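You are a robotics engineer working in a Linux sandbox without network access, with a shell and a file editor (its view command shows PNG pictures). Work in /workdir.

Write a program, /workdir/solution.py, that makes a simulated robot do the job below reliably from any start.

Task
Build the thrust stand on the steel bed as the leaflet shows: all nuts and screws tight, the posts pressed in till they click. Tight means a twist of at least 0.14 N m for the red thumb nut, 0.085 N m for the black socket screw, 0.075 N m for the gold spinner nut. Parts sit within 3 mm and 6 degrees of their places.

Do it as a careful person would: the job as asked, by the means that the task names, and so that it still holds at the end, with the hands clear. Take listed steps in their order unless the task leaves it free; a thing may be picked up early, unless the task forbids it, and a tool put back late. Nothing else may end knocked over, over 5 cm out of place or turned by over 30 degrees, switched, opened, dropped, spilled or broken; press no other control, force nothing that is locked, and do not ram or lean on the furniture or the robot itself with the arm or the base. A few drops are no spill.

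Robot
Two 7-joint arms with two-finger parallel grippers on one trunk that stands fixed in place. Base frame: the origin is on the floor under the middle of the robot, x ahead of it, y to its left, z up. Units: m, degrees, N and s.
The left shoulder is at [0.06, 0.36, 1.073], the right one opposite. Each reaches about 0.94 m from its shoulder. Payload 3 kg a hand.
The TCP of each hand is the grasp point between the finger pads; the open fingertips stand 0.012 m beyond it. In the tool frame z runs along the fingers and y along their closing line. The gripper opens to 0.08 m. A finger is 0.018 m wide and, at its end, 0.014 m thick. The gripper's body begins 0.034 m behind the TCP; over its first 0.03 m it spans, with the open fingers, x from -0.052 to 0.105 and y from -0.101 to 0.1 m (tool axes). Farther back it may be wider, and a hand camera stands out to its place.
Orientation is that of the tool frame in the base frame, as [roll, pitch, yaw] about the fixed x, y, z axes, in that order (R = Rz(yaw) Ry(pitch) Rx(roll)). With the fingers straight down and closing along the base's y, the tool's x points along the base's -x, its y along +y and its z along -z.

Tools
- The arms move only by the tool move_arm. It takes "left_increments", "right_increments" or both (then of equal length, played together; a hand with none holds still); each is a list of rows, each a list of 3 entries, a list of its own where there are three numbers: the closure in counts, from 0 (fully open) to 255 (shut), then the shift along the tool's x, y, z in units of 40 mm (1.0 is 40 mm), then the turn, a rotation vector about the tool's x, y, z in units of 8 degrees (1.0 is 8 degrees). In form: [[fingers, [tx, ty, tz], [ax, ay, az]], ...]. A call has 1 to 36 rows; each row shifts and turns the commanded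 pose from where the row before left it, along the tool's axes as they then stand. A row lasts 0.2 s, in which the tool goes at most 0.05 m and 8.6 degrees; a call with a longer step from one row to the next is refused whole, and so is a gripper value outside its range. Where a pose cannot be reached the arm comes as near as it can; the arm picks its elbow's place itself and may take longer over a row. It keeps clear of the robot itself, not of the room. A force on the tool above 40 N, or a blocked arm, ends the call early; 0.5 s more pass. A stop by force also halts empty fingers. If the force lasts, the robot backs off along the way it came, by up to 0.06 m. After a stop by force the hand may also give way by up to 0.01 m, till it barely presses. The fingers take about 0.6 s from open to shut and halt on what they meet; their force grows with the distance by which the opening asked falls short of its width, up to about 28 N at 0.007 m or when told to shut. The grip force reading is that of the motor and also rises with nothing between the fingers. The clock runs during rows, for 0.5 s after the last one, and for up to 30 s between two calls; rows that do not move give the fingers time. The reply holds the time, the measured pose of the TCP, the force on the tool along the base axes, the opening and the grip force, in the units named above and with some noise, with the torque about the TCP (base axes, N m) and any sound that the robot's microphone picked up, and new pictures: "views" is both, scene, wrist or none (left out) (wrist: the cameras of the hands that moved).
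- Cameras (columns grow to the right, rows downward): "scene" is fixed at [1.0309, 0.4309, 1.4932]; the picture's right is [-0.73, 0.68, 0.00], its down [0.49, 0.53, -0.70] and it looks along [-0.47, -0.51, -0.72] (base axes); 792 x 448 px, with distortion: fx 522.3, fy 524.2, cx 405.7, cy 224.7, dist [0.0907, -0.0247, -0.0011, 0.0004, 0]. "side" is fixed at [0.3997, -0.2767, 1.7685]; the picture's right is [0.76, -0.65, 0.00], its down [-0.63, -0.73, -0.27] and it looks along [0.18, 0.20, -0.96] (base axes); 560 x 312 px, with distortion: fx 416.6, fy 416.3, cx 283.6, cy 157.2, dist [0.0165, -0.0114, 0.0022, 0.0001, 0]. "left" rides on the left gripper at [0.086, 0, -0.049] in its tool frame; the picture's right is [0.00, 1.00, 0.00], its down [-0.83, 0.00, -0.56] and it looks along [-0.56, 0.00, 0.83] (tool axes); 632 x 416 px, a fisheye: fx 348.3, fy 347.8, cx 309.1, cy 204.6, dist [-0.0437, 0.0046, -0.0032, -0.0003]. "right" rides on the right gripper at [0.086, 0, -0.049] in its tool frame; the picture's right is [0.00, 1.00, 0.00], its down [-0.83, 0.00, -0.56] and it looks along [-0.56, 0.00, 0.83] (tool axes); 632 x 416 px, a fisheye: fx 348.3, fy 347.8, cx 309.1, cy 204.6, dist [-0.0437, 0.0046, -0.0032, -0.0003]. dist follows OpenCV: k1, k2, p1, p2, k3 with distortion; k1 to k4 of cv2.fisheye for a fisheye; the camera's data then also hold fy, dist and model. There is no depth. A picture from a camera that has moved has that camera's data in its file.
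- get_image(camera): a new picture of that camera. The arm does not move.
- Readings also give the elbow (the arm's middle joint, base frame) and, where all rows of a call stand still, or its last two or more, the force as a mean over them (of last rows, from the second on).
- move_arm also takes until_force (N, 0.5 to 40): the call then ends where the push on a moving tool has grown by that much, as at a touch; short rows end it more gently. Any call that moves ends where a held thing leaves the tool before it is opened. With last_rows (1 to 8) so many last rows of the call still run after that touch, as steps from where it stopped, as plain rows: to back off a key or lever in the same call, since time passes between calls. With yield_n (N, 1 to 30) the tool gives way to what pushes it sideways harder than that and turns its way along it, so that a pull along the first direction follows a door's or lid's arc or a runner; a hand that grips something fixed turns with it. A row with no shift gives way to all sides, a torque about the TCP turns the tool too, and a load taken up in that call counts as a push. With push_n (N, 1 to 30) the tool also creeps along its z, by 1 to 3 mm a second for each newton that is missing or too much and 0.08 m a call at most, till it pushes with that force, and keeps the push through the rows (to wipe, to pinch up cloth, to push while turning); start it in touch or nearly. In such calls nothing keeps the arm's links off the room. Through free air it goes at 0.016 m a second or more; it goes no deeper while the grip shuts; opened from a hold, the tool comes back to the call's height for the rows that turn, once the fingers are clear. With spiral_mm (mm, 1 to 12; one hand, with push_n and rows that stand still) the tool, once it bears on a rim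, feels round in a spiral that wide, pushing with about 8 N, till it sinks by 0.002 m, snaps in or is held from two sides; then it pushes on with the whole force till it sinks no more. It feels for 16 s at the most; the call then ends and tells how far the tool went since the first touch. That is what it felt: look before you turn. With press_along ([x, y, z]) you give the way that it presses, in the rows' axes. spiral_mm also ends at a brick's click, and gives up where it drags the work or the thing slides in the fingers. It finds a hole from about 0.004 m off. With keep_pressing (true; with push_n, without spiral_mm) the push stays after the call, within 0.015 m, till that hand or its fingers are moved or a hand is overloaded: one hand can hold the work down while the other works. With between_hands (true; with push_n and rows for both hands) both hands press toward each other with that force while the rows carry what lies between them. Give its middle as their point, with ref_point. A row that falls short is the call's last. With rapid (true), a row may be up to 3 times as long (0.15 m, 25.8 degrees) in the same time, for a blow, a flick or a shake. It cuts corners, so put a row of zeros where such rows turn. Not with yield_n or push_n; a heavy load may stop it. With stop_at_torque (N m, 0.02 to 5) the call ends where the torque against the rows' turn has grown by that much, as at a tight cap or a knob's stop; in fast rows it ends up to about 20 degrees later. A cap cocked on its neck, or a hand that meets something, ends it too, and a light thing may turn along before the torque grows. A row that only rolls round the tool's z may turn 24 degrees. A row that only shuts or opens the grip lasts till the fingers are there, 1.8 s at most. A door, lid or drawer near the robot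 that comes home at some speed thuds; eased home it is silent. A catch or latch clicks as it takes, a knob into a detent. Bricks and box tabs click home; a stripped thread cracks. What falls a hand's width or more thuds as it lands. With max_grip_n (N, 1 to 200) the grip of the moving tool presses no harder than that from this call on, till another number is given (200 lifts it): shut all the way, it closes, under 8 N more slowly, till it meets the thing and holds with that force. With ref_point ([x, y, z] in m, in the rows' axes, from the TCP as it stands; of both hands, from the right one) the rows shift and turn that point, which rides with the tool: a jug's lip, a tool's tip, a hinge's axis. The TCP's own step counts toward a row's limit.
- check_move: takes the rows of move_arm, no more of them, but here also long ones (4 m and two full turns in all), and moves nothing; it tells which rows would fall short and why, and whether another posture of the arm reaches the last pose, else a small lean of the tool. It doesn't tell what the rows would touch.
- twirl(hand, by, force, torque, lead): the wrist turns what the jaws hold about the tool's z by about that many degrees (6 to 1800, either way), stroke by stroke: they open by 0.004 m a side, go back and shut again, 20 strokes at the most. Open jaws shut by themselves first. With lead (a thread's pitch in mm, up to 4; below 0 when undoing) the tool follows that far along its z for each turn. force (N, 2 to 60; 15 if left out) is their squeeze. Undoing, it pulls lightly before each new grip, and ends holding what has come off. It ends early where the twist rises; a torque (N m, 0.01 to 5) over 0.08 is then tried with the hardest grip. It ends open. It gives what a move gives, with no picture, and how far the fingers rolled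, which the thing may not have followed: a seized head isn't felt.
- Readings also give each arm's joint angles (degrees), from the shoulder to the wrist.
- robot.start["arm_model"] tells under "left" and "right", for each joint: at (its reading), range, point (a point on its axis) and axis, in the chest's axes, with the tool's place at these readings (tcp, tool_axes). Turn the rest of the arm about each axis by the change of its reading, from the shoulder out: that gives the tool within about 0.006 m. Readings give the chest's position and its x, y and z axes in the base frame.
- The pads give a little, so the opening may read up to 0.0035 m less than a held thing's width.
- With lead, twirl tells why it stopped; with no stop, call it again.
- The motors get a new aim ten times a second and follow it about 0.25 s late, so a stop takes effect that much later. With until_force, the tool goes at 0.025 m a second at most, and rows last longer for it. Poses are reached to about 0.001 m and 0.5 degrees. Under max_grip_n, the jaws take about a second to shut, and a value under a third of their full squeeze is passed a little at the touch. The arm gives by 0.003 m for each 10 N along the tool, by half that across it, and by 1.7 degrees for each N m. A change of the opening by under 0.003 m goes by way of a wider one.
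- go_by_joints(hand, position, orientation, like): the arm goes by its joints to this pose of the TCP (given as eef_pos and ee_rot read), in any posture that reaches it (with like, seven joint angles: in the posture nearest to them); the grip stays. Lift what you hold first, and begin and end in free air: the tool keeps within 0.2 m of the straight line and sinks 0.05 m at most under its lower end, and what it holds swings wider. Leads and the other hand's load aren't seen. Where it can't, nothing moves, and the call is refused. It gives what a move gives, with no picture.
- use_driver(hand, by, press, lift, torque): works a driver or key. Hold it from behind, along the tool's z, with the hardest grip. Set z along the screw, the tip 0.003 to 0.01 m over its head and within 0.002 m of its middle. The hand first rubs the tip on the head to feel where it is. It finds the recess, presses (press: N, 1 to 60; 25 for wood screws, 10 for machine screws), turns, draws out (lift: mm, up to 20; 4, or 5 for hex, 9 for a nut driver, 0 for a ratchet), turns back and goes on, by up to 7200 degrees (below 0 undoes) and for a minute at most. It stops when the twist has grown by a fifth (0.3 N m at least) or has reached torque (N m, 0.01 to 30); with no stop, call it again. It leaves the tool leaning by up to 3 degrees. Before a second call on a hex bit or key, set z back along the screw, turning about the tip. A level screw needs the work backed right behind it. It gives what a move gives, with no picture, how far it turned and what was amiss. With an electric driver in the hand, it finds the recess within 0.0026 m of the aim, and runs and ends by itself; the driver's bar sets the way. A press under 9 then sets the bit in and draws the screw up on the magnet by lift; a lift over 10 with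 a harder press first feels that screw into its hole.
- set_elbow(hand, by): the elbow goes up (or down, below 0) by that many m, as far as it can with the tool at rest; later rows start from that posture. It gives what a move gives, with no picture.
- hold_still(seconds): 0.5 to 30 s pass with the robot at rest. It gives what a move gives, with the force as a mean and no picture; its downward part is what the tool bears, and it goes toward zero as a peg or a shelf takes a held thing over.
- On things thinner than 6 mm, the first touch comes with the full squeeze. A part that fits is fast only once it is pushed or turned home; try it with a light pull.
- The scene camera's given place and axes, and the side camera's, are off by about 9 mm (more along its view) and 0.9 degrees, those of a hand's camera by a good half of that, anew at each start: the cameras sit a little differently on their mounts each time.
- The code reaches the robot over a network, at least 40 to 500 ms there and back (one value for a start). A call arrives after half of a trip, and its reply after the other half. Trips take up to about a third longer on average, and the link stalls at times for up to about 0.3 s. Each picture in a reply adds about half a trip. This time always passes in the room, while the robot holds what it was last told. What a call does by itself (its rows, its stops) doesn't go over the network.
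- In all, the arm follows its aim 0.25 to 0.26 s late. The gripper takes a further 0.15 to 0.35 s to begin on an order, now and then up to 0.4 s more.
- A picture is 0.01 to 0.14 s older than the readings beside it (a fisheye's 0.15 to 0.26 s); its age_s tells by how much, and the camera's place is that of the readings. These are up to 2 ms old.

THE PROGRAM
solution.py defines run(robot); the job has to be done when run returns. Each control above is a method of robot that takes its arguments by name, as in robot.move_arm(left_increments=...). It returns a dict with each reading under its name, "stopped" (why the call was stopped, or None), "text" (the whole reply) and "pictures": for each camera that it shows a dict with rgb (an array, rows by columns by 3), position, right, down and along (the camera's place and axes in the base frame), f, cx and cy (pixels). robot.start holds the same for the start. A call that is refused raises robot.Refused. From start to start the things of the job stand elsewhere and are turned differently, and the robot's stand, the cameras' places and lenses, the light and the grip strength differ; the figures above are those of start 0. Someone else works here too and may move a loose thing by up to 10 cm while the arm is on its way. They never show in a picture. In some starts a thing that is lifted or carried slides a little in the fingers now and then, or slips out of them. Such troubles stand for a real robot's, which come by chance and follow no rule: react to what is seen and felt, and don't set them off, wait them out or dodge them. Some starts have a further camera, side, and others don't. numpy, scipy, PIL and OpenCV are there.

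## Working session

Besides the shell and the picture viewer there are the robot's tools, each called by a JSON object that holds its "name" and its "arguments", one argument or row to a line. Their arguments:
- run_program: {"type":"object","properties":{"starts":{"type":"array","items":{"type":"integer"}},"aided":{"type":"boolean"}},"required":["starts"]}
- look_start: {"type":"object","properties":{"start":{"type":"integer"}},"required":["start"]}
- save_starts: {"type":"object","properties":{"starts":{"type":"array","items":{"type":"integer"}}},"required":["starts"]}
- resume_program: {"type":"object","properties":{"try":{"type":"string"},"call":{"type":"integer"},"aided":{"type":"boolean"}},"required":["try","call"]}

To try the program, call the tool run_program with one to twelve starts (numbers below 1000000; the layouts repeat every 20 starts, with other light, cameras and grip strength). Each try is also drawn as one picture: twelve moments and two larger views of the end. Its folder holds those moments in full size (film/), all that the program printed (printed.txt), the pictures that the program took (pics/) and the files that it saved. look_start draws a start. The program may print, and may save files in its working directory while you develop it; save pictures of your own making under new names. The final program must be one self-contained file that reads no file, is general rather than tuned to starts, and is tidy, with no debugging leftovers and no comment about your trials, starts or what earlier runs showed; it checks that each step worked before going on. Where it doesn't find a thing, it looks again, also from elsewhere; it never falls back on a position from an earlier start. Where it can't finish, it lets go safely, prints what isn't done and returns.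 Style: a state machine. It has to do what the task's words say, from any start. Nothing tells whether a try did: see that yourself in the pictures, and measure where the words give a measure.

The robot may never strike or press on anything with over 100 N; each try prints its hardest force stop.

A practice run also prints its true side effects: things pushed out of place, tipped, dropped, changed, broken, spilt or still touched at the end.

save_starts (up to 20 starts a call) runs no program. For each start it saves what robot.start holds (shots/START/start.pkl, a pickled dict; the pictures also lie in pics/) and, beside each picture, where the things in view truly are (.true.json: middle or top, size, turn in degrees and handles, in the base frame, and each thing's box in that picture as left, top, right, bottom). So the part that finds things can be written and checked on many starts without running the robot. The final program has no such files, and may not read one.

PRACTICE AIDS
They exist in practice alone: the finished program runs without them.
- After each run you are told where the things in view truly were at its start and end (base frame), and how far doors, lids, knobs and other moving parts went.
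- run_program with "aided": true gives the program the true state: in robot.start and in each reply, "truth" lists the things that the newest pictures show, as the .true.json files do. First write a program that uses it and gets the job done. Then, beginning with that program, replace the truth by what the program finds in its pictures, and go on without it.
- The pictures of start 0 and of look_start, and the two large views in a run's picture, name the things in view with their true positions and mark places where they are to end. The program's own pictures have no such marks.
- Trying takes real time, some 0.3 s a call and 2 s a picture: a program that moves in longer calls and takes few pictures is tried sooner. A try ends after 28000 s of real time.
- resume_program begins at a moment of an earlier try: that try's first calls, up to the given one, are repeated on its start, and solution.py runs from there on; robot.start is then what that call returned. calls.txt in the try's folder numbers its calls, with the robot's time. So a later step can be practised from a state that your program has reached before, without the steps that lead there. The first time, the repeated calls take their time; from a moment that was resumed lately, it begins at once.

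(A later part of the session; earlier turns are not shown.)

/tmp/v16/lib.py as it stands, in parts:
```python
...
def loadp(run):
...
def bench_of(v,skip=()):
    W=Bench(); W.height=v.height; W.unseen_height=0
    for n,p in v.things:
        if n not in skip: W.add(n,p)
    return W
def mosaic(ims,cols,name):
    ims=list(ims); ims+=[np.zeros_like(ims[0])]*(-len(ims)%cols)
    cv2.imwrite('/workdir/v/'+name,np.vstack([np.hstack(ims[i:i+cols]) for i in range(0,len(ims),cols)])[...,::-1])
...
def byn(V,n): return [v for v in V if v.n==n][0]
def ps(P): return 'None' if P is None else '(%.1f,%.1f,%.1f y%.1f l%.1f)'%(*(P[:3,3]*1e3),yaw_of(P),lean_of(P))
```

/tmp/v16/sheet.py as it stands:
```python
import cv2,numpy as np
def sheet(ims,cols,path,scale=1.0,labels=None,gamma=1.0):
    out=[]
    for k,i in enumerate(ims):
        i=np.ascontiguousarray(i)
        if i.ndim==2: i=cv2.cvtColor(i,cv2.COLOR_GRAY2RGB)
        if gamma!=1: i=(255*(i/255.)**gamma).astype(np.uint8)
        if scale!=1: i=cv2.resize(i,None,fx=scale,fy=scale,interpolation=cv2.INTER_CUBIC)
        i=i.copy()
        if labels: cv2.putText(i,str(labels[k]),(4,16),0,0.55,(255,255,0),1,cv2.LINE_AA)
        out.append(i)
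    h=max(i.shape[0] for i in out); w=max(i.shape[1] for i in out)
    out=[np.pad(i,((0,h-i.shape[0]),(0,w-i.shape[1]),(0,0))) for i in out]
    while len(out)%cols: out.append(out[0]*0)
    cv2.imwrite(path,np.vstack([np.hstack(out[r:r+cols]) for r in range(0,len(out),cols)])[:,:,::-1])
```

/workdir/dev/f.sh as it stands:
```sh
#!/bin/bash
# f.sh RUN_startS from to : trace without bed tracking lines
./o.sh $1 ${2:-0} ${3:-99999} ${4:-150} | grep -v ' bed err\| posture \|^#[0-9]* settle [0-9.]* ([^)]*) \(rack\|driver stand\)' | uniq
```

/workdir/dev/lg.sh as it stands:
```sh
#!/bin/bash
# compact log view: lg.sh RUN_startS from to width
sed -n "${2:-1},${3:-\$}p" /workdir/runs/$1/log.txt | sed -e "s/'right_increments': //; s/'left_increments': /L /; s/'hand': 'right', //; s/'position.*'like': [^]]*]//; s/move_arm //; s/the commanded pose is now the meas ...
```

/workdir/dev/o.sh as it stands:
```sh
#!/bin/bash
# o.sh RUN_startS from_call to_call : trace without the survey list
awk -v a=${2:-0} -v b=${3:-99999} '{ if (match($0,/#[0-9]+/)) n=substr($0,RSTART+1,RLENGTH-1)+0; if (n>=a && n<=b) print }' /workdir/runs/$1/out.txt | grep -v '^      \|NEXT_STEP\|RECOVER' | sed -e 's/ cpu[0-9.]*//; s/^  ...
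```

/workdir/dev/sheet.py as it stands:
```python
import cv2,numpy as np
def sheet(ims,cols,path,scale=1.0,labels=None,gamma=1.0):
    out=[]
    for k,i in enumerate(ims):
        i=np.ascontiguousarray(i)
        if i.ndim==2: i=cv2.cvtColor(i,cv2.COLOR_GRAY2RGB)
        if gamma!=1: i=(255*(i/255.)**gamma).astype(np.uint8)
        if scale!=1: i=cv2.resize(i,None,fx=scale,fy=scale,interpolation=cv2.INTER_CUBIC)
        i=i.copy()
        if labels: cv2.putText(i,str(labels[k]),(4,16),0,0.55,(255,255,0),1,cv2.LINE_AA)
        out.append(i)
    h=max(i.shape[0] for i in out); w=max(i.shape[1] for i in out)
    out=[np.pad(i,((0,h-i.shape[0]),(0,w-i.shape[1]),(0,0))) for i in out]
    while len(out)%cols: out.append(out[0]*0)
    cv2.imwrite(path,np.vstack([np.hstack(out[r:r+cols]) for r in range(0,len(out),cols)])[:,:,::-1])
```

{"name": "run_program", "arguments": {
  "starts": [210,213,220,223],
  "aided": true
}}

```text
start 210: the program ran to its end; ended at 1932 s after 597 calls; force stops 0; side effects: none; picture: runs/022_start210/film.png
truly, at the start (base frame, m): brass spacer block middle [0.555, 0.22, 0.746], turned -172.0 degrees; load cell middle [0.371, -0.211, 0.753], turned -118.0 degrees; mounted motor middle [0.521, -0.445, 0.764], turned -86.0 degrees; pink propeller middle [0.578, -0.377, 0.757], turned -78.0 degrees; guard ring middle [0.554, 0.105, 0.748], turned 2.0 degrees; red thumb nut middle [0.408, -0.048, 0.747], turned 53.0 degrees; red thumb nut middle [0.35, 0.079, 0.747], turned -57.0 degrees; black socket screw middle [0.351, -0.421, 0.749], turned -47.0 degrees; black socket screw middle [0.664, -0.301, 0.749], turned -173.0 degrees; guard post middle [0.44, 0.135, 0.784], turned -90.0 degrees; guard post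 middle [0.44, 0.09, 0.784], turned -90.0 degrees; guard post middle [0.44, 0.045, 0.784], turned -90.0 degrees; gold spinner nut middle [0.372, -0.364, 0.751], turned 144.0 degrees; blue hex driver middle [0.458, -0.427, 0.815], turned -90.0 degrees; steel bed middle [0.538, -0.144, 0.768], turned -90.0 degrees; boxed receiver middle [0.463, 0.32, 0.748], turned -170.0 degrees
truly, at the end (base frame, m): brass spacer block middle [0.538, -0.07, 0.756], turned 90.0 degrees; load cell middle [0.538, -0.123, 0.775], turned -90.0 degrees; mounted motor middle [0.538, -0.176, 0.8], turned -90.0 degrees; pink propeller middle [0.538, -0.176, 0.814], turned 90.0 degrees; guard ring middle [0.543, -0.172, 0.814], turned 30.0 degrees; red thumb nut middle [0.538, -0.094, 0.791], turned 3.0 degrees; red thumb nut middle [0.538, -0.047, 0.791], turned -99.0 degrees; black socket screw middle [0.538, -0.2, 0.787], turned -163.0 degrees; black socket screw middle [0.538, -0.152, 0.787], turned 84.0 degrees; guard post middle [0.469, -0.136, 0.78], turned -97.0 degrees; guard post middle [0.606, -0.137, 0.78], turned -135.0 degrees; guard post middle [0.537, -0.255, 0.78], turned -60.0 degrees; gold spinner nut middle [0.538, -0.176, 0.83], turned -19.0 degrees; blue hex driver middle [0.458, -0.427, 0.815], turned -90.0 degrees; teal mailer front wall middle [0.358, 0.59, 0.741], turned to 0.0 degrees (shut 90.0, open 0.0); steel bed middle [0.537, -0.145, 0.768], turned -90.0 degrees
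truly, parts that move: teal mailer front wall turns from 90 (shut) to 0 (open) degrees: 0 at the start, 0 to 0 on the way, 0 at the end; teal mailer right inner wall turns from 90 (shut) to 0 (open) degrees: -0 at the start, -0 to -0 on the way, -0 at the end; teal mailer right wall top turns from 90 (shut) to 0 (open) degrees: -0 at the start, -0 to -0 on the way, -0 at the end; teal mailer left front ear turns from 90 (shut) to 0 (open) degrees: -0 at the start, -0 to -0 on the way, -0 at the end
The thrust stand is built.

start 213: the program ran to its end; ended at 2189 s after 606 calls; force stops 0; side effects: ts bolt1 on the floor; picture: runs/022_start213/film.png
truly, at the start (base frame, m): brass spacer block middle [0.419, -0.013, 0.746], turned 122.0 degrees; load cell middle [0.372, -0.162, 0.753], turned -87.0 degrees; mounted motor middle [0.451, -0.256, 0.764], turned -24.0 degrees; pink propeller middle [0.628, -0.377, 0.757], turned -78.0 degrees; guard ring middle [0.61, 0.119, 0.748], turned 8.0 degrees; red thumb nut middle [0.423, -0.093, 0.747], turned 81.0 degrees; red thumb nut middle [0.389, 0.089, 0.747], turned 115.0 degrees; black socket screw middle [0.561, -0.42, 0.749], turned -63.0 degrees; black socket screw middle [0.497, -0.51, 0.749], turned -19.0 degrees; guard post middle [0.49, 0.135, 0.784], turned -90.0 degrees; guard post middle [0.49, 0.09, 0.784], turned -90.0 degrees; guard post middle [0.49, 0.045, 0.784], turned -90.0 degrees; gold spinner nut middle [0.443, -0.142, 0.751], turned 46.0 degrees; blue hex driver middle [0.508, -0.427, 0.815], turned -90.0 degrees; steel bed middle [0.588, -0.145, 0.768], turned -90.0 degrees; leaflet middle [0.853, -0.173, 0.873], turned -92.0 degrees
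truly, at the end (base frame, m): brass spacer block middle [0.586, -0.07, 0.756], turned 90.0 degrees; load cell middle [0.587, -0.122, 0.775], turned -89.0 degrees; mounted motor middle [0.587, -0.175, 0.8], turned -89.0 degrees; pink propeller middle [0.628, -0.377, 0.757], turned -78.0 degrees; guard ring middle [0.61, 0.119, 0.748], turned 8.0 degrees; red thumb nut middle [0.587, -0.093, 0.791], turned 47.0 degrees; red thumb nut middle [0.586, -0.046, 0.791], turned 70.0 degrees; black socket screw middle [0.587, -0.151, 0.792], turned 59.0 degrees; black socket screw middle [0.568, -0.484, 0.004], turned -9.0 degrees; guard post middle [0.49, 0.135, 0.784], turned -90.0 degrees; guard post middle [0.49, 0.09, 0.784], turned -90.0 degrees; guard post middle [0.49, 0.045, 0.784], turned -90.0 degrees; gold spinner nut middle [0.443, -0.142, 0.751], turned 46.0 degrees; blue hex driver middle [0.495, -0.336, 0.814], turned -92.0 degrees; teal mailer front wall middle [0.408, 0.59, 0.741], turned to 0.0 degrees (shut 90.0, open 0.0); teal mailer left front ear middle [0.41, 0.689, 0.741], turned to -0.0 degrees (shut 90.0, open 0.0)
truly, parts that move: teal mailer right inner wall turns from 90 (shut) to 0 (open) degrees: -0 at the start, -0 to -0 on the way, -0 at the end; teal mailer front wall turns from 90 (shut) to 0 (open) degrees: 0 at the start, 0 to 0 on the way, 0 at the end; teal mailer left front ear turns from 90 (shut) to 0 (open) degrees: -0 at the start, -0 to -0 on the way, -0 at the end
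Setback: the fingers did not get the screw.
Setback: the screw can't be found.
Setback: the screw can't be found.
Setback: the screw can't be found.
Setback: the screw can't be found.
Not done: screw, screw, driver, propeller, spinner nut, post, post, post, guard ring.

start 220: the program ran to its end; ended at 1815 s after 760 calls; force stops 0; side effects: none; picture: runs/022_start220/film.png
truly, at the start (base frame, m): brass spacer block middle [0.529, 0.207, 0.746], turned -75.0 degrees; load cell middle [0.584, -0.138, 0.753], turned -59.0 degrees; mounted motor middle [0.581, -0.286, 0.764], turned -44.0 degrees; pink propeller middle [0.778, -0.377, 0.757], turned -78.0 degrees; guard ring middle [0.822, 0.13, 0.748], turned 157.0 degrees; red thumb nut middle [0.617, -0.019, 0.747], turned -48.0 degrees; red thumb nut middle [0.583, 0.076, 0.747], turned 55.0 degrees; black socket screw middle [0.579, -0.375, 0.749], turned -90.0 degrees; black socket screw middle [0.61, -0.385, 0.749], turned -87.0 degrees; guard post middle [0.64, 0.135, 0.784], turned -90.0 degrees; guard post middle [0.64, 0.09, 0.784], turned -90.0 degrees; guard post middle [0.64, 0.045, 0.784], turned -90.0 degrees; gold spinner nut middle [0.703, -0.36, 0.751], turned -129.0 degrees; blue hex driver middle [0.658, -0.427, 0.815], turned -90.0 degrees; steel bed middle [0.738, -0.145, 0.768], turned -90.0 degrees; boxed receiver middle [0.663, 0.32, 0.748], turned -170.0 degrees
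truly, at the end (base frame, m): brass spacer block middle [0.735, -0.07, 0.756], turned -89.0 degrees; load cell middle [0.736, -0.121, 0.775], turned -89.0 degrees; mounted motor middle [0.737, -0.174, 0.8], turned 91.0 degrees; pink propeller middle [0.778, -0.377, 0.757], turned -78.0 degrees; guard ring middle [0.822, 0.13, 0.748], turned 157.0 degrees; red thumb nut middle [0.734, -0.046, 0.791], turned -66.0 degrees; red thumb nut middle [0.735, -0.093, 0.791], turned 4.0 degrees; black socket screw middle [0.561, -0.132, 0.744], turned 96.0 degrees; black socket screw middle [0.738, -0.198, 0.792], turned 76.0 degrees; guard post middle [0.64, 0.135, 0.784], turned -90.0 degrees; guard post middle [0.64, 0.09, 0.784], turned -90.0 degrees; guard post middle [0.64, 0.045, 0.784], turned -90.0 degrees; gold spinner nut middle [0.703, -0.36, 0.751], turned -129.0 degrees; blue hex driver middle [0.659, -0.427, 0.816], turned -91.0 degrees
truly, parts that move: teal mailer right inner wall turns from 90 (shut) to 0 (open) degrees: -0 at the start, -0 to -0 on the way, -0 at the end; teal mailer right wall top turns from 90 (shut) to 0 (open) degrees: -0 at the start, -0 to -0 on the way, -0 at the end
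Setback: the fingers did not get the thumb nut.
Setback: the fingers did not get the screw.
Not done: screw, screw, driver, propeller, spinner nut, post, post, post, guard ring.

start 223: the program ran to its end; ended at 1757 s after 681 calls; force stops 0; side effects: none; picture: runs/022_start223/film.png
truly, at the start (base frame, m): brass spacer block middle [0.497, -0.118, 0.746], turned -100.0 degrees; load cell middle [0.533, -0.266, 0.753], turned -89.0 degrees; mounted motor middle [0.503, -0.46, 0.764], turned 95.0 degrees; pink propeller middle [0.728, -0.427, 0.757], turned -78.0 degrees; guard ring middle [0.739, 0.103, 0.748], turned -21.0 degrees; red thumb nut middle [0.525, 0.035, 0.747], turned -83.0 degrees; red thumb nut middle [0.601, 0.166, 0.747], turned -74.0 degrees; black socket screw middle [0.527, -0.05, 0.749], turned 43.0 degrees; black socket screw middle [0.458, -0.364, 0.749], turned -142.0 degrees; guard post middle [0.59, 0.085, 0.784], turned -90.0 degrees; guard post middle [0.59, 0.04, 0.784], turned -90.0 degrees; guard post middle [0.59, -0.005, 0.784], turned -90.0 degrees; gold spinner nut middle [0.466, -0.232, 0.751], turned 28.0 degrees; blue hex driver middle [0.608, -0.477, 0.815], turned -90.0 degrees; boxed receiver middle [0.613, 0.27, 0.748], turned -170.0 degrees; steel bed middle [0.688, -0.194, 0.768], turned -90.0 degrees
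truly, at the end (base frame, m): brass spacer block middle [0.686, -0.119, 0.756], turned -89.0 degrees; load cell middle [0.686, -0.17, 0.775], turned -90.0 degrees; mounted motor middle [0.687, -0.224, 0.8], turned 90.0 degrees; pink propeller middle [0.728, -0.427, 0.757], turned -78.0 degrees; guard ring middle [0.739, 0.103, 0.748], turned -21.0 degrees; red thumb nut middle [0.686, -0.142, 0.791], turned -108.0 degrees; red thumb nut middle [0.686, -0.095, 0.791], turned -112.0 degrees; black socket screw middle [0.513, -0.092, 0.744], turned 52.0 degrees; black socket screw middle [0.686, -0.248, 0.792], turned 80.0 degrees; guard post middle [0.59, 0.085, 0.784], turned -90.0 degrees; guard post middle [0.59, 0.04, 0.784], turned -90.0 degrees; guard post middle [0.59, -0.005, 0.784], turned -90.0 degrees; gold spinner nut middle [0.466, -0.232, 0.751], turned 28.0 degrees; blue hex driver middle [0.608, -0.477, 0.815], turned -90.0 degrees
truly, parts that move: teal mailer right inner wall turns from 90 (shut) to 0 (open) degrees: -0 at the start, -0 to -0 on the way, -0 at the end; teal mailer right wall top turns from 90 (shut) to 0 (open) degrees: -0 at the start, -0 to -0 on the way, -0 at the end
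Setback: the fingers did not get the spacer.
Not done: screw, screw, driver, propeller, spinner nut, post, post, post, guard ring.
```

```bash
cd /workdir/dev; ./f.sh 022_start220 60 900 165 | grep -v 'thumb\|holder' | cut -c1-165 | head -170
```

```text
#60 t128 GRIP load cell sb0.0
grasp right tool(583.6,-137.8,754.8 y120.7 l0.0) [0. 0. 4.] open40
#62 settle 0.82 (611.0,-184.1,739.8 y-59.4 l0.0) cell err(-0.2,-0.0,0.1) yaw-0.4 tl0
grasp right tool(583.8,-138.0,754.8 y120.6 l0.0) [0. 0. 4.] open40
#72 in hand 0.74 moved(0.3,-0.3,0.2) turned 0.1 cell err(0.2,0.3,0.1) yaw-0.3 tl0
#72 t146 CARRY load cell sb0.0
#74 in hand 0.75 moved(-0.2,0.2,0.1) turned 0.1 cell err(-0.1,0.2,0.1) yaw0.0 tl1
#74 t150 SET_IN load cell sb0.0
SCENARIO askew
#90 t170 STRAIGHTEN load cell sb0.0
#98 t181 CHECK load cell sb0.0
#99 t181 STRAIGHTEN load cell sb0.0
#109 t193 CHECK load cell sb3.0
#110 t194 STRAIGHTEN load cell sb3.0
#118 t203 CHECK load cell sb6.0
grasp right tool(582.8,75.9,753.8 y172.5 l0.0) [0. 0. 4.] open36
grasp right tool(583.1,76.3,753.8 y172.5 l0.0) [0. 0. 4.] open36
grasp right tool(616.6,-18.3,753.8 y30.0 l0.0) [0. 0. 4.] open36
grasp right tool(616.7,-18.7,753.8 y30.0 l0.0) [0. 0. 4.] open36
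#208 candidates 0.01(591.0,-12.8,755.3 y-173.8 l120.0) 0.01(609.3,-6.4,747.0 y6.1 l60.0) 0.01(615.7,-3.7,756.8 y100.0 l150.0)
#208 examine None 
#212 candidates 0.89(593.1,69.8,739.8 y0.0 l0.0) 0.73(592.7,71.0,753.8 y180.0 l180.0) 0.70(593.0,69.9,739.4 y1.2 l0.6)
#221 candidates 0.90(592.7,69.8,739.8 y-0.0 l0.0) 0.70(592.7,69.9,739.7 y0.3 l0.5) 0.70(592.7,69.9,739.7 y0.1 l0.5)
grasp right tool(592.3,69.8,753.8 y180.0 l5.0) [0. 0. 4.] open36
grasp right tool(592.4,70.0,753.8 y-180.0 l5.0) [0. 0. 4.] open36
#283 settle 0.81 (736.3,-174.1,761.8 y-89.3 l0.0) cell err(-0.4,0.4,0.1) yaw-0.3 tl0
#283 t758 GRIP motor sb0.0
grasp right tool(581.2,-285.8,755.8 y-43.7 l0.0) [0. 0. 4.] open48
#285 settle 0.64 (581.0,-285.9,739.8 y135.8 l0.0) motor err(-0.0,0.1,-0.2) yaw-0.2 tl0
grasp right tool(581.0,-285.9,755.8 y-44.2 l0.0) [0. 0. 4.] open48
#295 in hand 0.59 moved(0.1,-0.5,0.1) turned 0.4 motor err(0.3,0.1,-0.5) yaw-0.1 tl0
#295 t777 CARRY motor sb0.0
#297 in hand 0.62 moved(-0.4,0.3,-0.1) turned 0.3 motor err(-0.4,0.2,-0.7) yaw0.0 tl1
#297 t783 SET_IN motor sb0.0
#311 t798 CHECK motor sb0.0
#312 t799 GRIP screw sb0.0
grasp right tool(604.6,-385.3,764.4 y-180.0 l5.0) [4. 0. 8.] open26
#317 settle 0.79 (609.2,-385.1,739.8 y0.0 l0.0) screw err(-0.8,-0.1,-0.2) yaw0.0 tl0
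grasp right tool(604.5,-385.1,764.4 y-180.0 l5.0) [4. 0. 8.] open26
#327 in hand 0.88 moved(-0.1,-0.0,0.3) turned 0.0 screw err(-0.2,-0.3,-0.0) yaw0.0 tl0
SCENARIO lie
#330 t828 LOCATE screw sb0.0
#334 settle 0.85 (578.4,-374.8,739.8 y0.0 l0.0) screw err(-0.6,0.2,-0.2) yaw0.0 tl0
#334 candidates 0.79(605.3,-385.1,742.9 y1.3 l81.0) 0.63(605.4,-385.4,742.1 y177.9 l75.8) 0.63(605.4,-385.4,742.1 y-2.1 l75.8)
#342 candidates 0.67(604.8,-385.3,742.9 y2.6 l81.0) 0.54(605.0,-385.3,742.0 y2.4 l79.4) 0.54(605.0,-385.3,742.0 y-177.6 l79.4)
#342 examine (604.8,-385.3,742.9 y2.6 l81.0) screw err(-0.3,0.1,0.3) yaw0.0 tl78
#342 t863 GRIP screw sb0.0
grasp None
#342 t863 STAGE screw sb0.0
grasp right tool(614.3,-384.9,754.4 y2.6 l5.0) [-6.5  0.   9.5] open26
#353 in hand 0.74 moved(-0.0,-0.1,-0.1) turned 0.1 screw err(-0.5,-0.3,-0.4) yaw0.0 tl79
#361 t907 LOCATE screw sb1.0
#368 candidates 0.69(570.8,-86.7,742.9 y152.4 l81.0) 0.56(570.5,-87.0,742.0 y-45.4 l78.8) 0.56(570.5,-87.0,742.0 y134.6 l78.8)
#368 examine (570.8,-86.7,742.9 y152.4 l81.0) screw err(-0.1,0.4,0.3) yaw0.0 tl78
#368 t930 GRIP screw sb1.0
grasp right tool(550.2,-75.9,755.0 y-27.6 l0.0) [-6.5  0.   9.5] open26
#370 settle 0.75 (570.0,-86.6,742.9 y151.9 l81.0) screw err(-0.8,0.6,0.3) yaw0.0 tl78
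grasp right tool(549.5,-75.6,755.0 y-28.1 l0.0) [-6.5  0.   9.5] open26
!! #379 Trouble the fingers did not get the screw
#380 t955 LOCATE screw sb2.0
#387 candidates 0.21(582.7,-84.4,740.3 y160.0 l15.0) 0.20(582.7,-84.4,740.3 y-20.0 l15.0) 0.16(583.6,-86.0,738.0 y-19.7 l15.7)
#387 examine None 
#392 candidates 0.69(593.8,-96.0,742.9 y137.7 l81.0) 0.61(593.0,-96.6,740.9 y-41.6 l77.4) 0.61(593.0,-96.6,740.9 y138.4 l77.4)
#399 candidates 0.77(593.2,-97.1,742.9 y132.7 l81.0) 0.63(592.9,-97.3,742.1 y-43.4 l78.5) 0.63(592.9,-97.3,742.1 y136.6 l78.5)
#399 examine (593.2,-97.1,742.9 y132.7 l81.0) screw err(-0.8,0.4,0.3) yaw0.0 tl78
#399 t1010 GRIP screw sb2.0
grasp right tool(577.4,-80.0,755.0 y-47.3 l0.0) [-6.5  0.   9.5] open26
#402 settle 0.68 (592.7,-96.8,742.9 y132.5 l81.0) screw err(-1.3,0.8,0.3) yaw0.0 tl78
grasp right tool(577.0,-79.6,755.0 y-47.5 l0.0) [-6.5  0.   9.5] open26
#412 in hand 0.72 moved(0.9,-1.0,1.6) turned 0.6 screw err(-0.9,1.1,0.3) yaw0.0 tl82
#412 t1039 CARRY screw sb2.0
#415 in hand 0.61 moved(0.1,-0.3,-0.2) turned 0.1 screw err(0.3,0.0,1.4) yaw0.0 tl2
SCENARIO false screw
#415 t1046 SET_IN screw sb2.0
#427 t1058 SET_IN screw sb2.0
#439 in hand 0.32 moved(-0.0,0.0,0.0) turned 0.0 screw err(-0.6,0.8,2.5) yaw0.0 tl0
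#441 t1074 CHECK screw sb2.0
#442 t1075 GRIP screw sb0.0
grasp right tool(579.5,-376.9,760.8 y-52.5 l0.0) [2.5 0.  4. ] open26
#445 settle 0.84 (578.1,-375.1,739.8 y0.0 l0.0) screw err(-0.9,-0.1,-0.2) yaw0.0 tl0
grasp right tool(579.9,-376.9,760.8 y-45.0 l0.0) [2.5 0.  4. ] open26
#455 in hand 0.81 moved(-0.2,-0.1,-0.0) turned 0.1 screw err(0.2,-0.2,0.3) yaw0.0 tl1
SCENARIO lie
#458 t1100 LOCATE screw sb0.0
#464 settle 0.85 (703.3,-359.7,739.8 y0.0 l0.0) spinner err(0.3,0.3,-0.2) yaw0.0 tl0
#464 candidates 0.76(571.6,-387.1,742.9 y-177.1 l81.0) 0.67(571.3,-386.5,741.2 y4.4 l74.9) 0.67(571.3,-386.5,741.2 y-175.6 l74.9)
#471 candidates 0.71(571.7,-386.3,742.9 y-173.0 l81.0) 0.61(571.7,-386.5,741.7 y8.4 l78.6) 0.61(571.7,-386.5,741.7 y-171.6 l78.6)
#471 examine (571.7,-386.3,742.9 y-173.0 l81.0) screw err(-0.2,-0.4,0.3) yaw0.0 tl78
#471 t1134 GRIP screw sb0.0
grasp None
#471 t1134 STAGE screw sb0.0
grasp right tool(555.0,-388.3,755.0 y-173.0 l0.0) [0.  0.  9.5] open26
#484 in hand 0.68 moved(-0.0,-0.1,0.0) turned 0.0 screw err(-0.9,-0.5,-0.2) yaw0.0 tl79
#491 t1176 LOCATE screw sb1.0
#498 candidates 0.72(570.3,-55.5,742.9 y149.9 l81.0) 0.58(570.1,-55.7,742.2 y153.8 l79.2) 0.58(570.1,-55.6,742.2 y154.0 l79.3)
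#498 examine (570.3,-55.5,742.9 y149.9 l81.0) screw err(-0.4,-0.0,0.3) yaw0.0 tl78
#498 t1198 GRIP screw sb1.0
grasp None
#498 t1198 STAGE screw sb1.0
grasp right tool(552.3,-45.1,753.5 y149.9 l0.0) [4. 0. 8.] open26
#506 in hand 0.70 moved(-0.6,0.3,-0.4) turned 3.6 screw err(-1.4,0.6,-0.9) yaw0.0 tl78
#512 t1228 LOCATE screw sb2.0
#519 candidates 0.73(569.6,-138.7,742.9 y148.3 l81.0) 0.58(569.4,-138.7,741.9 y152.1 l77.0) 0.58(569.4,-138.7,741.9 y-30.1 l77.5)
#519 examine (569.6,-138.7,742.9 y148.3 l81.0) screw err(-0.0,-0.0,0.3) yaw0.0 tl78
#519 t1247 GRIP screw sb2.0
grasp None
#519 t1247 STAGE screw sb2.0
grasp right tool(555.3,-129.9,755.0 y148.3 l0.0) [0.  0.  9.5] open26
#527 in hand 0.69 moved(-0.7,0.4,-0.5) turned 4.3 screw err(-0.6,0.1,-0.7) yaw0.0 tl78
#534 t1281 LOCATE screw sb3.0
#544 candidates 0.73(555.0,-110.8,742.9 y59.5 l81.0) 0.59(555.1,-110.9,742.1 y43.3 l79.3) 0.59(555.1,-110.9,742.1 y42.9 l79.3)
#544 examine (555.0,-110.8,742.9 y59.5 l81.0) screw err(-0.5,-0.2,0.3) yaw0.0 tl78
#544 t1308 GRIP screw sb3.0
grasp None
#544 t1308 STAGE screw sb3.0
grasp right tool(563.5,-96.4,755.0 y59.5 l0.0) [0.  0.  9.5] open26
#550 in hand 0.66 moved(-0.2,0.2,0.1) turned 0.1 screw err(0.0,0.0,-0.4) yaw0.0 tl78
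#556 t1339 LOCATE screw sb4.0
#563 candidates 0.69(552.2,-73.3,742.9 y-2.2 l81.0) 0.57(552.5,-73.0,741.5 y-8.7 l77.5) 0.57(552.5,-73.0,741.5 y178.7 l77.3)
#563 examine (552.2,-73.3,742.9 y-2.2 l81.0) screw err(-0.9,0.3,0.3) yaw0.0 tl78
#563 t1358 GRIP screw sb4.0
grasp None
#563 t1358 STAGE screw sb4.0
grasp right tool(569.0,-74.0,755.0 y177.8 l0.0) [0.  0.  9.5] open26
#573 in hand 0.64 moved(0.5,0.0,-0.5) turned 11.6 screw err(0.0,-0.4,-0.7) yaw0.0 tl78
#580 t1391 LOCATE screw sb5.0
#587 candidates 0.68(553.6,-128.9,742.9 y-31.4 l81.0) 0.62(553.6,-129.3,741.7 y-30.5 l77.8) 0.62(553.6,-129.2,741.8 y-27.1 l78.5)
#587 examine (553.6,-128.9,742.9 y-31.4 l81.0) screw err(0.2,0.5,0.3) yaw0.0 tl78
#587 t1410 GRIP screw sb5.0
grasp None
#587 t1410 STAGE screw sb5.0
grasp right tool(568.0,-137.7,755.0 y148.6 l0.0) [0.  0.  9.5] open26
#596 in hand 0.80 moved(0.0,0.1,0.1) turned 0.1 screw err(0.1,-0.6,-0.1) yaw0.0 tl81
#603 t1442 LOCATE screw sb6.0
#610 candidates 0.71(553.4,-99.4,742.9 y-32.2 l81.0) 0.62(553.7,-99.4,741.7 y-26.1 l79.2) 0.62(553.7,-99.4,741.7 y151.7 l79.3)
#610 examine (553.4,-99.4,742.9 y-32.2 l81.0) screw err(-0.0,-0.2,0.3) yaw0.0 tl78
#610 t1465 GRIP screw sb6.0
grasp None
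#610 t1465 STAGE screw sb6.0
grasp right tool(567.6,-108.4,755.0 y147.8 l0.0) [0.  0.  9.5] open26
#619 in hand 0.79 moved(-0.5,0.4,0.1) turned 3.7 screw err(-0.2,0.1,-0.4) yaw0.0 tl78
#626 t1495 LOCATE screw sb7.0
#633 candidates 0.72(555.9,-68.9,742.9 y-32.8 l81.0) 0.59(555.8,-69.1,742.0 y143.8 l78.8) 0.59(555.8,-69.1,742.0 y-36.2 l78.8)
#633 examine (555.9,-68.9,742.9 y-32.8 l81.0) screw err(0.4,0.3,0.3) yaw0.0 tl78
#633 t1517 GRIP screw sb7.0
grasp None
#633 t1517 STAGE screw sb7.0
grasp right tool(570.0,-78.0,755.0 y147.2 l0.0) [0.  0.  9.5] open26
#640 in hand 0.71 moved(-1.5,0.9,-0.7) turned 1.2 screw err(-1.6,1.2,-1.4) yaw0.0 tl78
#647 t1548 LOCATE screw sb8.0
#654 candidates 0.66(554.7,-128.3,742.9 y-30.7 l81.0) 0.59(554.7,-128.5,741.6 y-49.6 l77.5) 0.57(554.7,-128.5,741.7 y-45.0 l78.4)
#654 examine (554.7,-128.3,742.9 y-30.7 l81.0) screw err(-0.7,0.2,0.3) yaw0.0 tl78
#654 t1567 GRIP screw sb8.0
grasp None
#654 t1567 STAGE screw sb8.0
grasp right tool(569.1,-136.9,755.0 y149.3 l0.0) [0.  0.  9.5] open26
#664 in hand 0.73 moved(-0.7,0.6,-0.6) turned 0.8 screw err(-0.7,0.2,-0.6) yaw0.0 tl80
#671 t1600 LOCATE screw sb9.0
#678 candidates 0.72(555.0,-89.1,742.9 y-30.7 l81.0) 0.61(555.1,-89.1,741.4 y152.3 l76.5) 0.61(555.1,-89.1,741.4 y-27.7 l76.5)
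#678 examine (555.0,-89.1,742.9 y-30.7 l81.0) screw err(-0.4,0.4,0.3) yaw0.0 tl78
#678 t1622 GRIP screw sb9.0
grasp None
#678 t1622 STAGE screw sb9.0
grasp right tool(569.4,-97.7,755.0 y149.3 l0.0) [0.  0.  9.5] open26
#688 in hand 0.79 moved(0.1,-0.1,0.6) turned 4.7 screw err(0.3,-0.5,0.4) yaw0.0 tl78
#695 t1655 LOCATE screw sb10.0
#702 candidates 0.73(553.5,-128.1,742.9 y-30.8 l81.0) 0.62(553.6,-128.4,741.6 y-21.8 l77.4) 0.61(553.6,-128.4,741.8 y158.5 l78.2)
#702 examine (553.5,-128.1,742.9 y-30.8 l81.0) screw err(-0.8,0.3,0.3) yaw0.0 tl78
#702 t1677 GRIP screw sb10.0
grasp None
```

```bash
cd /workdir/dev; ./f.sh 022_start213 230 420 165 | head -80
```

```text
#230 t741 CHECK motor sb0.0
#231 holder 0.70 (587.6,-175.3,775.5 y90.7 l0.3) rel (-0.2,-0.3,-0.2 y180.0 l0.3) motor err(0.5,-0.2,-0.5) yaw-0.3 tl0
#231 t742 GRIP screw sb0.0
grasp right tool(566.0,-424.0,761.2 y-37.5 l5.0) [5.5 0.  5. ] open26
#234 settle 0.78 (561.4,-420.3,739.7 y-0.0 l0.0) screw err(0.4,-0.3,-0.3) yaw0.0 tl0
grasp right tool(566.5,-423.2,761.2 y-30.0 l5.0) [5.5 0.  5. ] open26
#243 in hand 0.86 moved(-0.1,-0.2,0.1) turned 0.0 screw err(0.1,-0.3,0.3) yaw0.0 tl0
#243 t766 CARRY screw sb0.0
#246 in hand 0.85 moved(-0.0,0.0,-0.1) turned 0.0 screw err(-0.2,0.4,-0.3) yaw0.0 tl0
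#246 t776 SET_IN screw sb0.0
#257 t792 CHECK screw sb0.0
#258 t793 GRIP screw sb0.0
grasp None
#258 t793 STAGE screw sb0.0
grasp None
#258 t793 GRIP driver sb0.0
grasp right tool(508.2,-428.0,860.7 y30.0 l0.0) [0. 0. 4.] open39
#260 holder 0.73 (508.2,-427.8,743.6 y-90.8 l0.5) rel  driver err(-0.4,-0.6,0.1) yaw-0.8 tl0
grasp right tool(507.3,-427.5,860.6 y29.2 l0.5) [0. 0. 4.] open39
#270 in hand 0.81 moved(0.1,-0.1,1.4) turned 0.3 driver err(-0.7,-0.2,0.6) yaw-0.6 tl0
#270 t844 CARRY driver sb0.0
#273 in hand 0.91 moved(-0.2,-0.1,-0.1) turned 0.2 driver err(-0.3,-0.8,1.1) yaw0.2 tl3
#273 t850 SET_IN driver sb0.0
#288 t872 CHECK driver sb0.0
#289 holder 0.22 (508.0,-335.2,741.8 y-93.9 l4.7) rel (-0.0,0.0,-0.9 y-3.9 l4.7) driver err(9.7,5.6,-0.9) yaw-1.9 tl11
#289 holder 0.04 (508.0,-335.2,742.8 y-87.3 l13.8) rel (-0.0,0.0,0.1 y2.7 l13.8) driver err(14.3,-16.2,-1.7) yaw4.7 tl11
#289 holder 0.04 (508.0,-335.2,745.2 y-87.8 l11.4) rel (0.0,0.0,2.5 y2.2 l11.4) driver err(24.7,-7.2,1.3) yaw4.2 tl11
#289 holder 0.05 (508.0,-335.2,743.9 y-90.2 l11.4) rel (0.0,0.0,1.2 y-0.2 l11.4) driver err(26.2,-4.3,-0.0) yaw1.8 tl11
#289 holder 0.05 (508.0,-335.2,741.8 y-92.8 l12.8) rel (0.0,0.0,-0.9 y-2.8 l12.8) driver err(28.5,-2.8,-2.5) yaw-0.8 tl11
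#289 holder 0.06 (508.0,-335.2,743.6 y-91.8 l11.1) rel (0.0,0.0,0.9 y-1.8 l11.1) driver err(26.4,4.0,-0.2) yaw0.2 tl11
#289 holder 0.14 (508.1,-335.3,742.9 y-88.5 l12.5) rel (0.1,0.1,0.2 y1.4 l12.5) driver err(22.8,12.8,-1.3) yaw3.5 tl11
#289 holder 0.18 (508.0,-335.2,741.8 y-87.8 l11.1) rel (0.0,0.0,-0.9 y2.2 l11.1) driver err(11.0,14.4,-2.0) yaw4.2 tl11
#289 holder 0.20 (508.0,-335.2,744.1 y-93.1 l9.7) rel (-0.0,-0.0,1.4 y-3.1 l9.7) driver err(9.2,12.4,0.5) yaw-1.1 tl11
#289 holder 0.31 (508.2,-335.4,742.9 y-83.9 l9.6) rel (0.2,0.2,0.2 y6.0 l9.6) driver err(1.3,1.9,-0.6) yaw8.1 tl11
#289 holder 0.68 (508.4,-335.5,743.2 y-90.1 l11.0) rel (0.3,0.4,0.5 y-0.1 l11.0) driver err(-0.1,-0.5,-0.6) yaw1.9 tl11
#289 holder 0.64 (508.3,-335.4,743.7 y-91.8 l10.9) rel (0.2,0.3,1.0 y-1.8 l10.9) driver err(-0.2,-0.4,-0.1) yaw0.2 tl11
#289 holder 0.10 (508.0,-335.2,742.7 y-93.2 l12.4) rel (0.0,-0.0,0.0 y-3.2 l12.4) driver err(3.4,-11.1,-1.4) yaw-1.2 tl11
#289 t873 GRIP screw sb0.0
grasp right tool(494.7,-501.2,763.3 y-63.9 l22.3) roll10 [-6.5  0.   9.5] open18
#291 settle 0.84 (496.8,-510.0,739.7 y0.0 l0.0) screw err(-0.2,0.0,-0.3) yaw0.0 tl0
grasp right tool(494.3,-500.9,763.3 y-63.9 l22.3) roll10 [-6.5  0.   9.5] open18
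!! #297 Trouble the fingers did not get the screw
#298 t917 LOCATE screw sb1.0
#306 candidates 0.13(503.1,-532.5,740.7 y-20.0 l30.0) 0.13(498.0,-527.0,740.7 y160.4 l30.0) 0.12(485.4,-531.2,740.2 y40.0 l15.0)
#306 examine None 
#310 candidates 0.46(626.8,-416.7,750.6 y-80.9 l111.0) 0.44(629.5,-416.3,741.9 y113.2 l66.0) 0.44(626.1,-416.6,752.2 y-81.1 l111.5)
#319 candidates 0.21(608.7,-403.2,746.5 y174.6 l96.0) 0.19(619.7,-398.8,741.3 y-80.0 l51.0) 0.18(626.9,-402.2,741.9 y-178.3 l66.0)
#319 examine None 
#329 candidates 0.23(633.6,-387.9,757.7 y180.0 l180.0) 0.18(624.2,-399.9,742.8 y-80.5 l81.0) 0.17(625.1,-415.1,750.6 y-81.0 l111.0)
#329 examine None 
#336 candidates 0.19(493.2,-398.1,754.2 y40.0 l15.0) 0.19(488.3,-401.1,751.3 y-0.7 l13.7) 0.19(488.4,-402.8,754.2 y-140.0 l15.0)
#336 examine None 
#348 candidates 0.39(337.3,-119.5,742.8 y-98.4 l81.0) 0.38(337.6,-119.7,742.8 y99.8 l81.0) 0.37(336.7,-344.6,739.7 y-0.0 l0.0)
#355 candidates 0.16(338.6,-142.1,740.2 y-80.0 l15.0) 0.16(337.6,-127.9,739.7 y-0.0 l0.0) 0.16(340.8,-148.8,740.7 y-80.0 l30.0)
#355 examine None 
#365 candidates 0.12(352.5,-363.6,741.3 y87.9 l51.0) 0.12(352.8,-329.4,739.7 y0.0 l0.0) 0.11(352.3,-351.0,741.3 y-86.3 l51.0)
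#365 examine None 
#374 candidates 0.27(584.9,-201.8,787.5 y-9.1 l87.6) 0.27(584.9,-201.8,787.5 y170.9 l87.6) 0.23(602.8,-205.4,789.4 y-5.4 l92.0)
#374 examine None 
!! #374 Trouble the screw can't be found
#375 t1238 LOCATE screw sb4.0
#386 candidates 0.13(489.1,-532.4,740.7 y19.9 l30.0) 0.12(506.3,-532.7,740.2 y80.0 l15.0) 0.11(511.3,-532.7,740.7 y-20.1 l30.0)
#386 examine None 
#390 candidates 0.44(629.2,-416.2,741.9 y112.1 l66.0) 0.43(613.3,-400.9,752.7 y-0.0 l0.0) 0.42(626.9,-416.4,750.6 y-80.7 l111.0)
#399 candidates 0.24(611.3,-399.7,742.2 y-17.8 l82.0) 0.23(626.8,-406.1,746.5 y-19.7 l96.0) 0.21(611.3,-399.7,742.2 y162.2 l82.0)
#399 examine None 
#409 candidates 0.20(625.0,-399.6,741.9 y-91.5 l66.0) 0.20(624.2,-399.4,742.8 y-80.6 l81.0) 0.18(624.7,-418.5,758.2 y-60.0 l165.0)
#409 examine None 
#419 candidates 0.22(532.3,-446.0,740.2 y60.0 l15.0) 0.22(532.3,-446.0,740.2 y-120.0 l15.0) 0.22(533.6,-431.7,741.3 y-93.1 l51.0)
#419 examine None 
```

```bash
cd /workdir/dev; ./lg.sh 022_start213 290 299 230; for r in $(ls -d ../runs/*_start13 ../runs/*_start33 ../runs/*_start53 ../runs/*_start73 2>/dev/null); do echo == $r; cat $r/printed.txt | head -5; grep -A3 'GRIP screw\|STAGE screw' $r/out.txt | grep 'grasp\|!!\|STAGE' | cut -c1-150 | head -14; done; grep 'mount' ../runs/022_start213/out.txt; ./f.sh 022_start223 60 900 140 | grep 'SCEN\|!!\|STRAI\|SET_IN screw\|holder.*cell' | head -30;  ./f.sh 022_start220 60 120 140 | grep 'holder'
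```

```text
#290 {21 rows g198} t891.3 p[0.4947,-0.5008,0.8332] r[-169.3,19.7,116.0] F[-0.8,-0.4,0.1] w0.0175 gf0.1  
#291 {1 rows g198,views: wrist} t892.3 p[0.4945,-0.5008,0.833] r[-169.3,19.7,116.0] F[0.7,-0.2,0.3] w0.0175 gf0.0  
#292 {1 rows g198} t905.8 p[0.4945,-0.5008,0.833] r[-169.3,19.7,116.0] F[0.0,0.7,-1.4] w0.0175 gf0.0  
#293 {12 rows g198,until_force: 3.0} t909.0 p[0.4954,-0.5001,0.7861] r[-169.3,19.7,116.0] F[0.5,0.0,-0.2] w0.0175 gf0.0  
#294 {1 rows g198} t910.1 p[0.4943,-0.5011,0.7886] r[-169.3,19.7,116.0] F[-0.5,-0.5,0.2] w0.0175 gf0.1  
#295 {7 rows g198,until_force: 3.0} t912.4 p[0.4932,-0.5005,0.764] r[-169.3,19.7,116.0] F[0.5,0.4,0.2] w0.0175 gf0.0  
#296 {1 rows g255} t914.2 p[0.4928,-0.5003,0.7631] r[-169.3,19.3,116.1] F[0.2,0.2,-0.8] w0.0000 gf32.3  
#297 {1 rows g198} t915.9 p[0.4928,-0.5001,0.7632] r[-169.3,19.3,116.1] F[0.4,0.0,-0.1] w0.0180 gf0.1  heard: thud,thud
#298 {3 rows g198} t917.3 p[0.4928,-0.4994,0.8138] r[-169.4,19.3,116.0] F[-0.9,0.0,-0.4] w0.0180 gf0.1  
#299 {9 rows g0} t920.0 p[0.5024,-0.4872,0.857] r[179.9,10.1,80.1] F[0.2,1.1,-0.3] w0.0795 gf0.0  
== ../runs/013_start13
Setback: the fingers met something on their way to the thumb nut.
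Setback: the thumb nut is not seen at its place.
CRASH 1, in run
    state = getattr(self, state.name.lower())()
  File "solution.py", line 1979, in w
== ../runs/014_start13
Setback: the views of the bed do not agree.
Setback: the views of the bed do not agree.
Setback: the views of the bed do not agree.
Setback: the views of the bed do not agree.
Setback: the screw is not tight yet.
    grasp None cpu2.4
#481 t1445 cpu154 STAGE screw sb0.0
    grasp right tool(508.1,-427.3,860.5 y-90.0 l0.0) roll0 contact[0. 0. 4.] open39 cpu0.0
    grasp right tool(494.6,-500.9,763.1 y-63.9 l22.3) roll10 contact[-6.5  0.   9.5] open18 cpu2.7
    grasp right tool(494.8,-501.1,763.1 y-63.9 l22.3) roll10 contact[-6.5  0.   9.5] open18 cpu2.7
    grasp right tool(561.5,-420.4,760.5 y172.5 l0.0) roll0 contact[0. 0. 4.] open26 cpu0.0
== ../runs/018_start33
Setback: the spacer has slipped out of the fingers.
Setback: injected drop of the motor.
Setback: injected drop of the motor.
Setback: no hand can get at the motor.
Setback: no hand can get at the motor.
== ../runs/019_start73
Setback: injected drop of the motor.
Setback: injected drop of the motor.
Setback: the motor can't be found.
Setback: the motor can't be found.
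Setback: the motor can't be found.
    mount [ 1.29 -1.36  0.4   0.28  0.4  -0.47] mat [[0.352, 0.928], [-0.503, 0.213]]
SCENARIO askew
#118 t264 STRAIGHTEN load cell sb0.0
#129 holder 0.82 (687.5,-224.3,761.7 y-90.5 l0.8) rel (-0.2,-0.7,0.2 y-0.5 l0.8) cell err(-0.2,0.2,0.1) yaw-0.5 tl0
SCENARIO lie
SCENARIO false screw
#322 t914 SET_IN screw sb0.0
#333 t926 SET_IN screw sb0.0
SCENARIO lie
#60 holder 0.86 (737.5,-69.7,749.2 y90.2 l0.4) rel (0.3,0.0,-0.6 y-179.9 l0.4) block err(-0.5,0.2,-0.8) yaw0.2 tl0
#99 holder 0.79 (739.1,-175.2,761.8 y-88.8 l2.8) rel (0.2,1.5,-0.1 y1.1 l2.8) cell err(-0.4,-0.7,0.2) yaw0.2 tl0
#110 holder 0.78 (736.5,-175.0,762.2 y-90.3 l2.2) rel (0.1,-1.1,0.4 y-0.3 l2.2) cell err(0.3,-0.6,0.5) yaw-0.3 tl0
#119 holder 0.80 (738.0,-175.0,761.8 y-89.8 l0.3) rel (0.1,0.4,-0.0 y0.2 l0.3) cell err(-0.2,-0.6,0.2) yaw0.2 tl0
```

```bash
cd /workdir/dev; python3 - <<'E'
from lib import *
V=loadp('022_start213')
g=lambda v:(255*(v.rgb/255).clip(0,1)**.7).astype(np.uint8)
mosaic([g(byn(V,n)) for n in (291,)]+[g(v) for v in V if 298<v.n<307][:3],2,'a.png')
E
```

```text
(no output)
```

View /workdir/v/a.png

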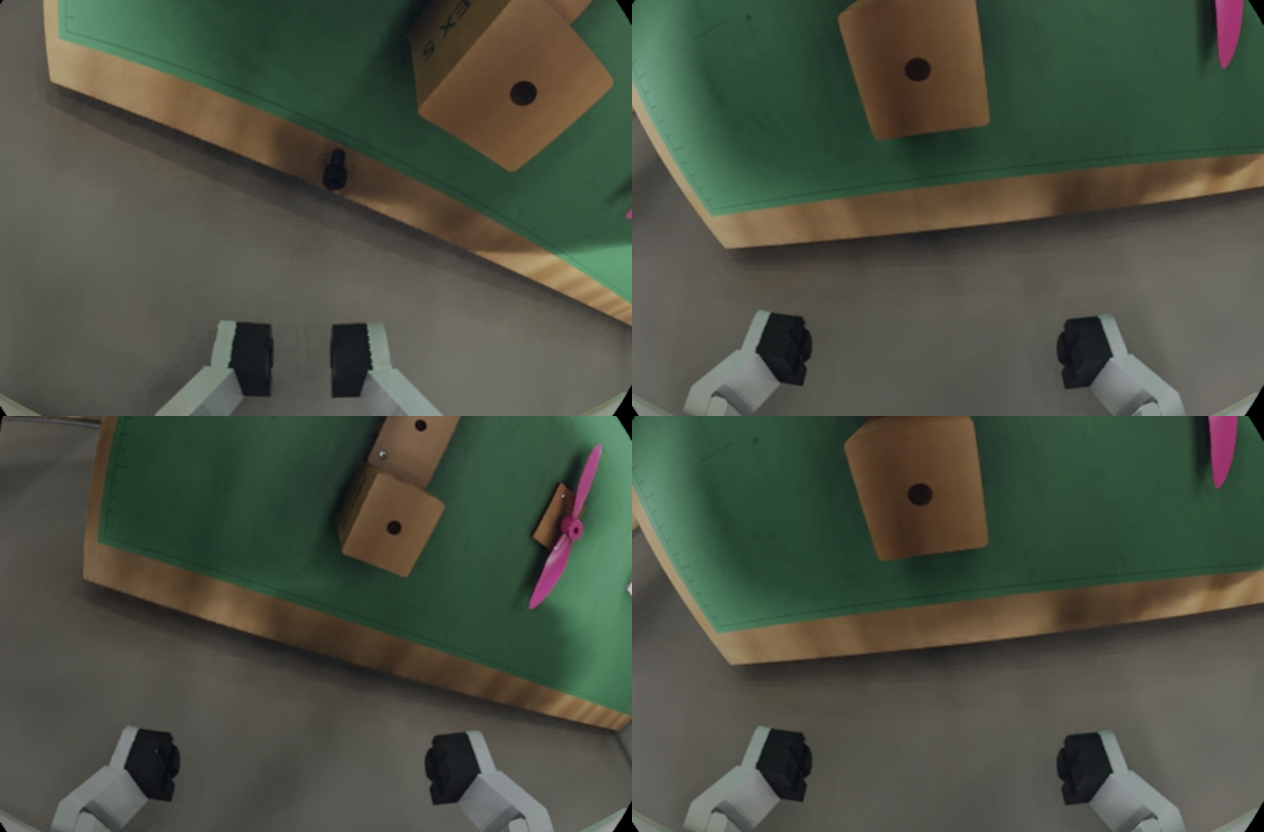

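```bash
cd /workdir/dev; cat t9.py; cat > t95.py <<'E'
from lib import *
import pickle
class R: pass
V=loadp('022_start213'); v=byn(V,291); W=bench_of(v); W.mat=((0.352,0.928),(-0.503,0.213))
for t in W.things: print(t.kind.name,ps(t.pose))
E
python3 t95.py; ls ../shots | tr '\n' ' '
```

```text
from world import *
import sys
for s in map(int,sys.argv[1:]) if len(sys.argv)>1 else range(20):
    b=world(s); out=[]; t0=time.time()
    while True:
        w=[st for st in b.agenda if st not in b.done]
        if not w: break
        b.step=st=w[0]
        spare=[t for t in b.bench.named(st.part) if t not in b.seated.values()]
        if not spare: b.done.add(st); continue
        b.thing=th=spare[0]
        G=plan_grasp(b.bench,b.right,th,b.goals(),end_on=st.perches)
        o=gs(G,th)
        if G is None:
            for h in (b.right,b.left):
                G2=plan_grasp(b.bench,h,th,set_downs(b.bench,(b.right,h),th)); o+=' stage-%s:%s'%(h.side,gs(G2,th))
                if G2 or b.driver_is_in_the_way(): break
            if not G2 and b.driver_is_in_the_way(): b.plan_driver_detour(); out.append('DETOUR'); continue
        out.append('%s %s'%(st.part[:5],o))
        th.pose=b.place(st); b.done.add(st)
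        if st.part!='driver': b.seated[st]=th
    print(s,' | '.join(out),'%.0fs'%(time.time()-t0),flush=True)
bed (587.0,-175.1,749.7 y-89.7 l0.0)
leaflet (756.5,-171.4,739.7 y-1.6 l0.0)
driver stand (508.1,-427.2,739.7 y-90.0 l0.0)
rack (491.1,89.7,739.7 y90.1 l0.0)
driver (508.4,-335.5,743.2 y-90.1 l11.0)
post (491.2,44.7,745.7 y90.1 l0.0)
post (491.1,89.7,745.7 y90.1 l0.0)
post (491.1,134.7,745.7 y90.1 l0.0)
spacer (586.2,-70.0,749.8 y90.2 l0.4)
load cell (587.4,-175.6,761.7 y-89.4 l0.0)
thumb nut (586.5,-93.3,783.5 y-22.2 l1.2)
thumb nut (586.2,-46.3,783.7 y-22.2 l1.1)
motor (587.1,-175.4,775.5 y90.5 l0.3)
screw (587.2,-151.6,782.7 y120.6 l0.0)
screw (497.2,-510.3,739.7 y0.0 l0.0)
propeller (628.0,-377.1,752.7 y102.2 l0.0)
spinner nut (443.6,-142.2,739.7 y-0.0 l0.0)
guard ring (604.1,117.6,739.7 y8.3 l0.0)
propeller stand (628.3,-377.3,739.7 y90.0 l0.0)
0 1 10 11 12 13 14 15 16 17 18 19 2 3 4 5 6 7 8 9 
```

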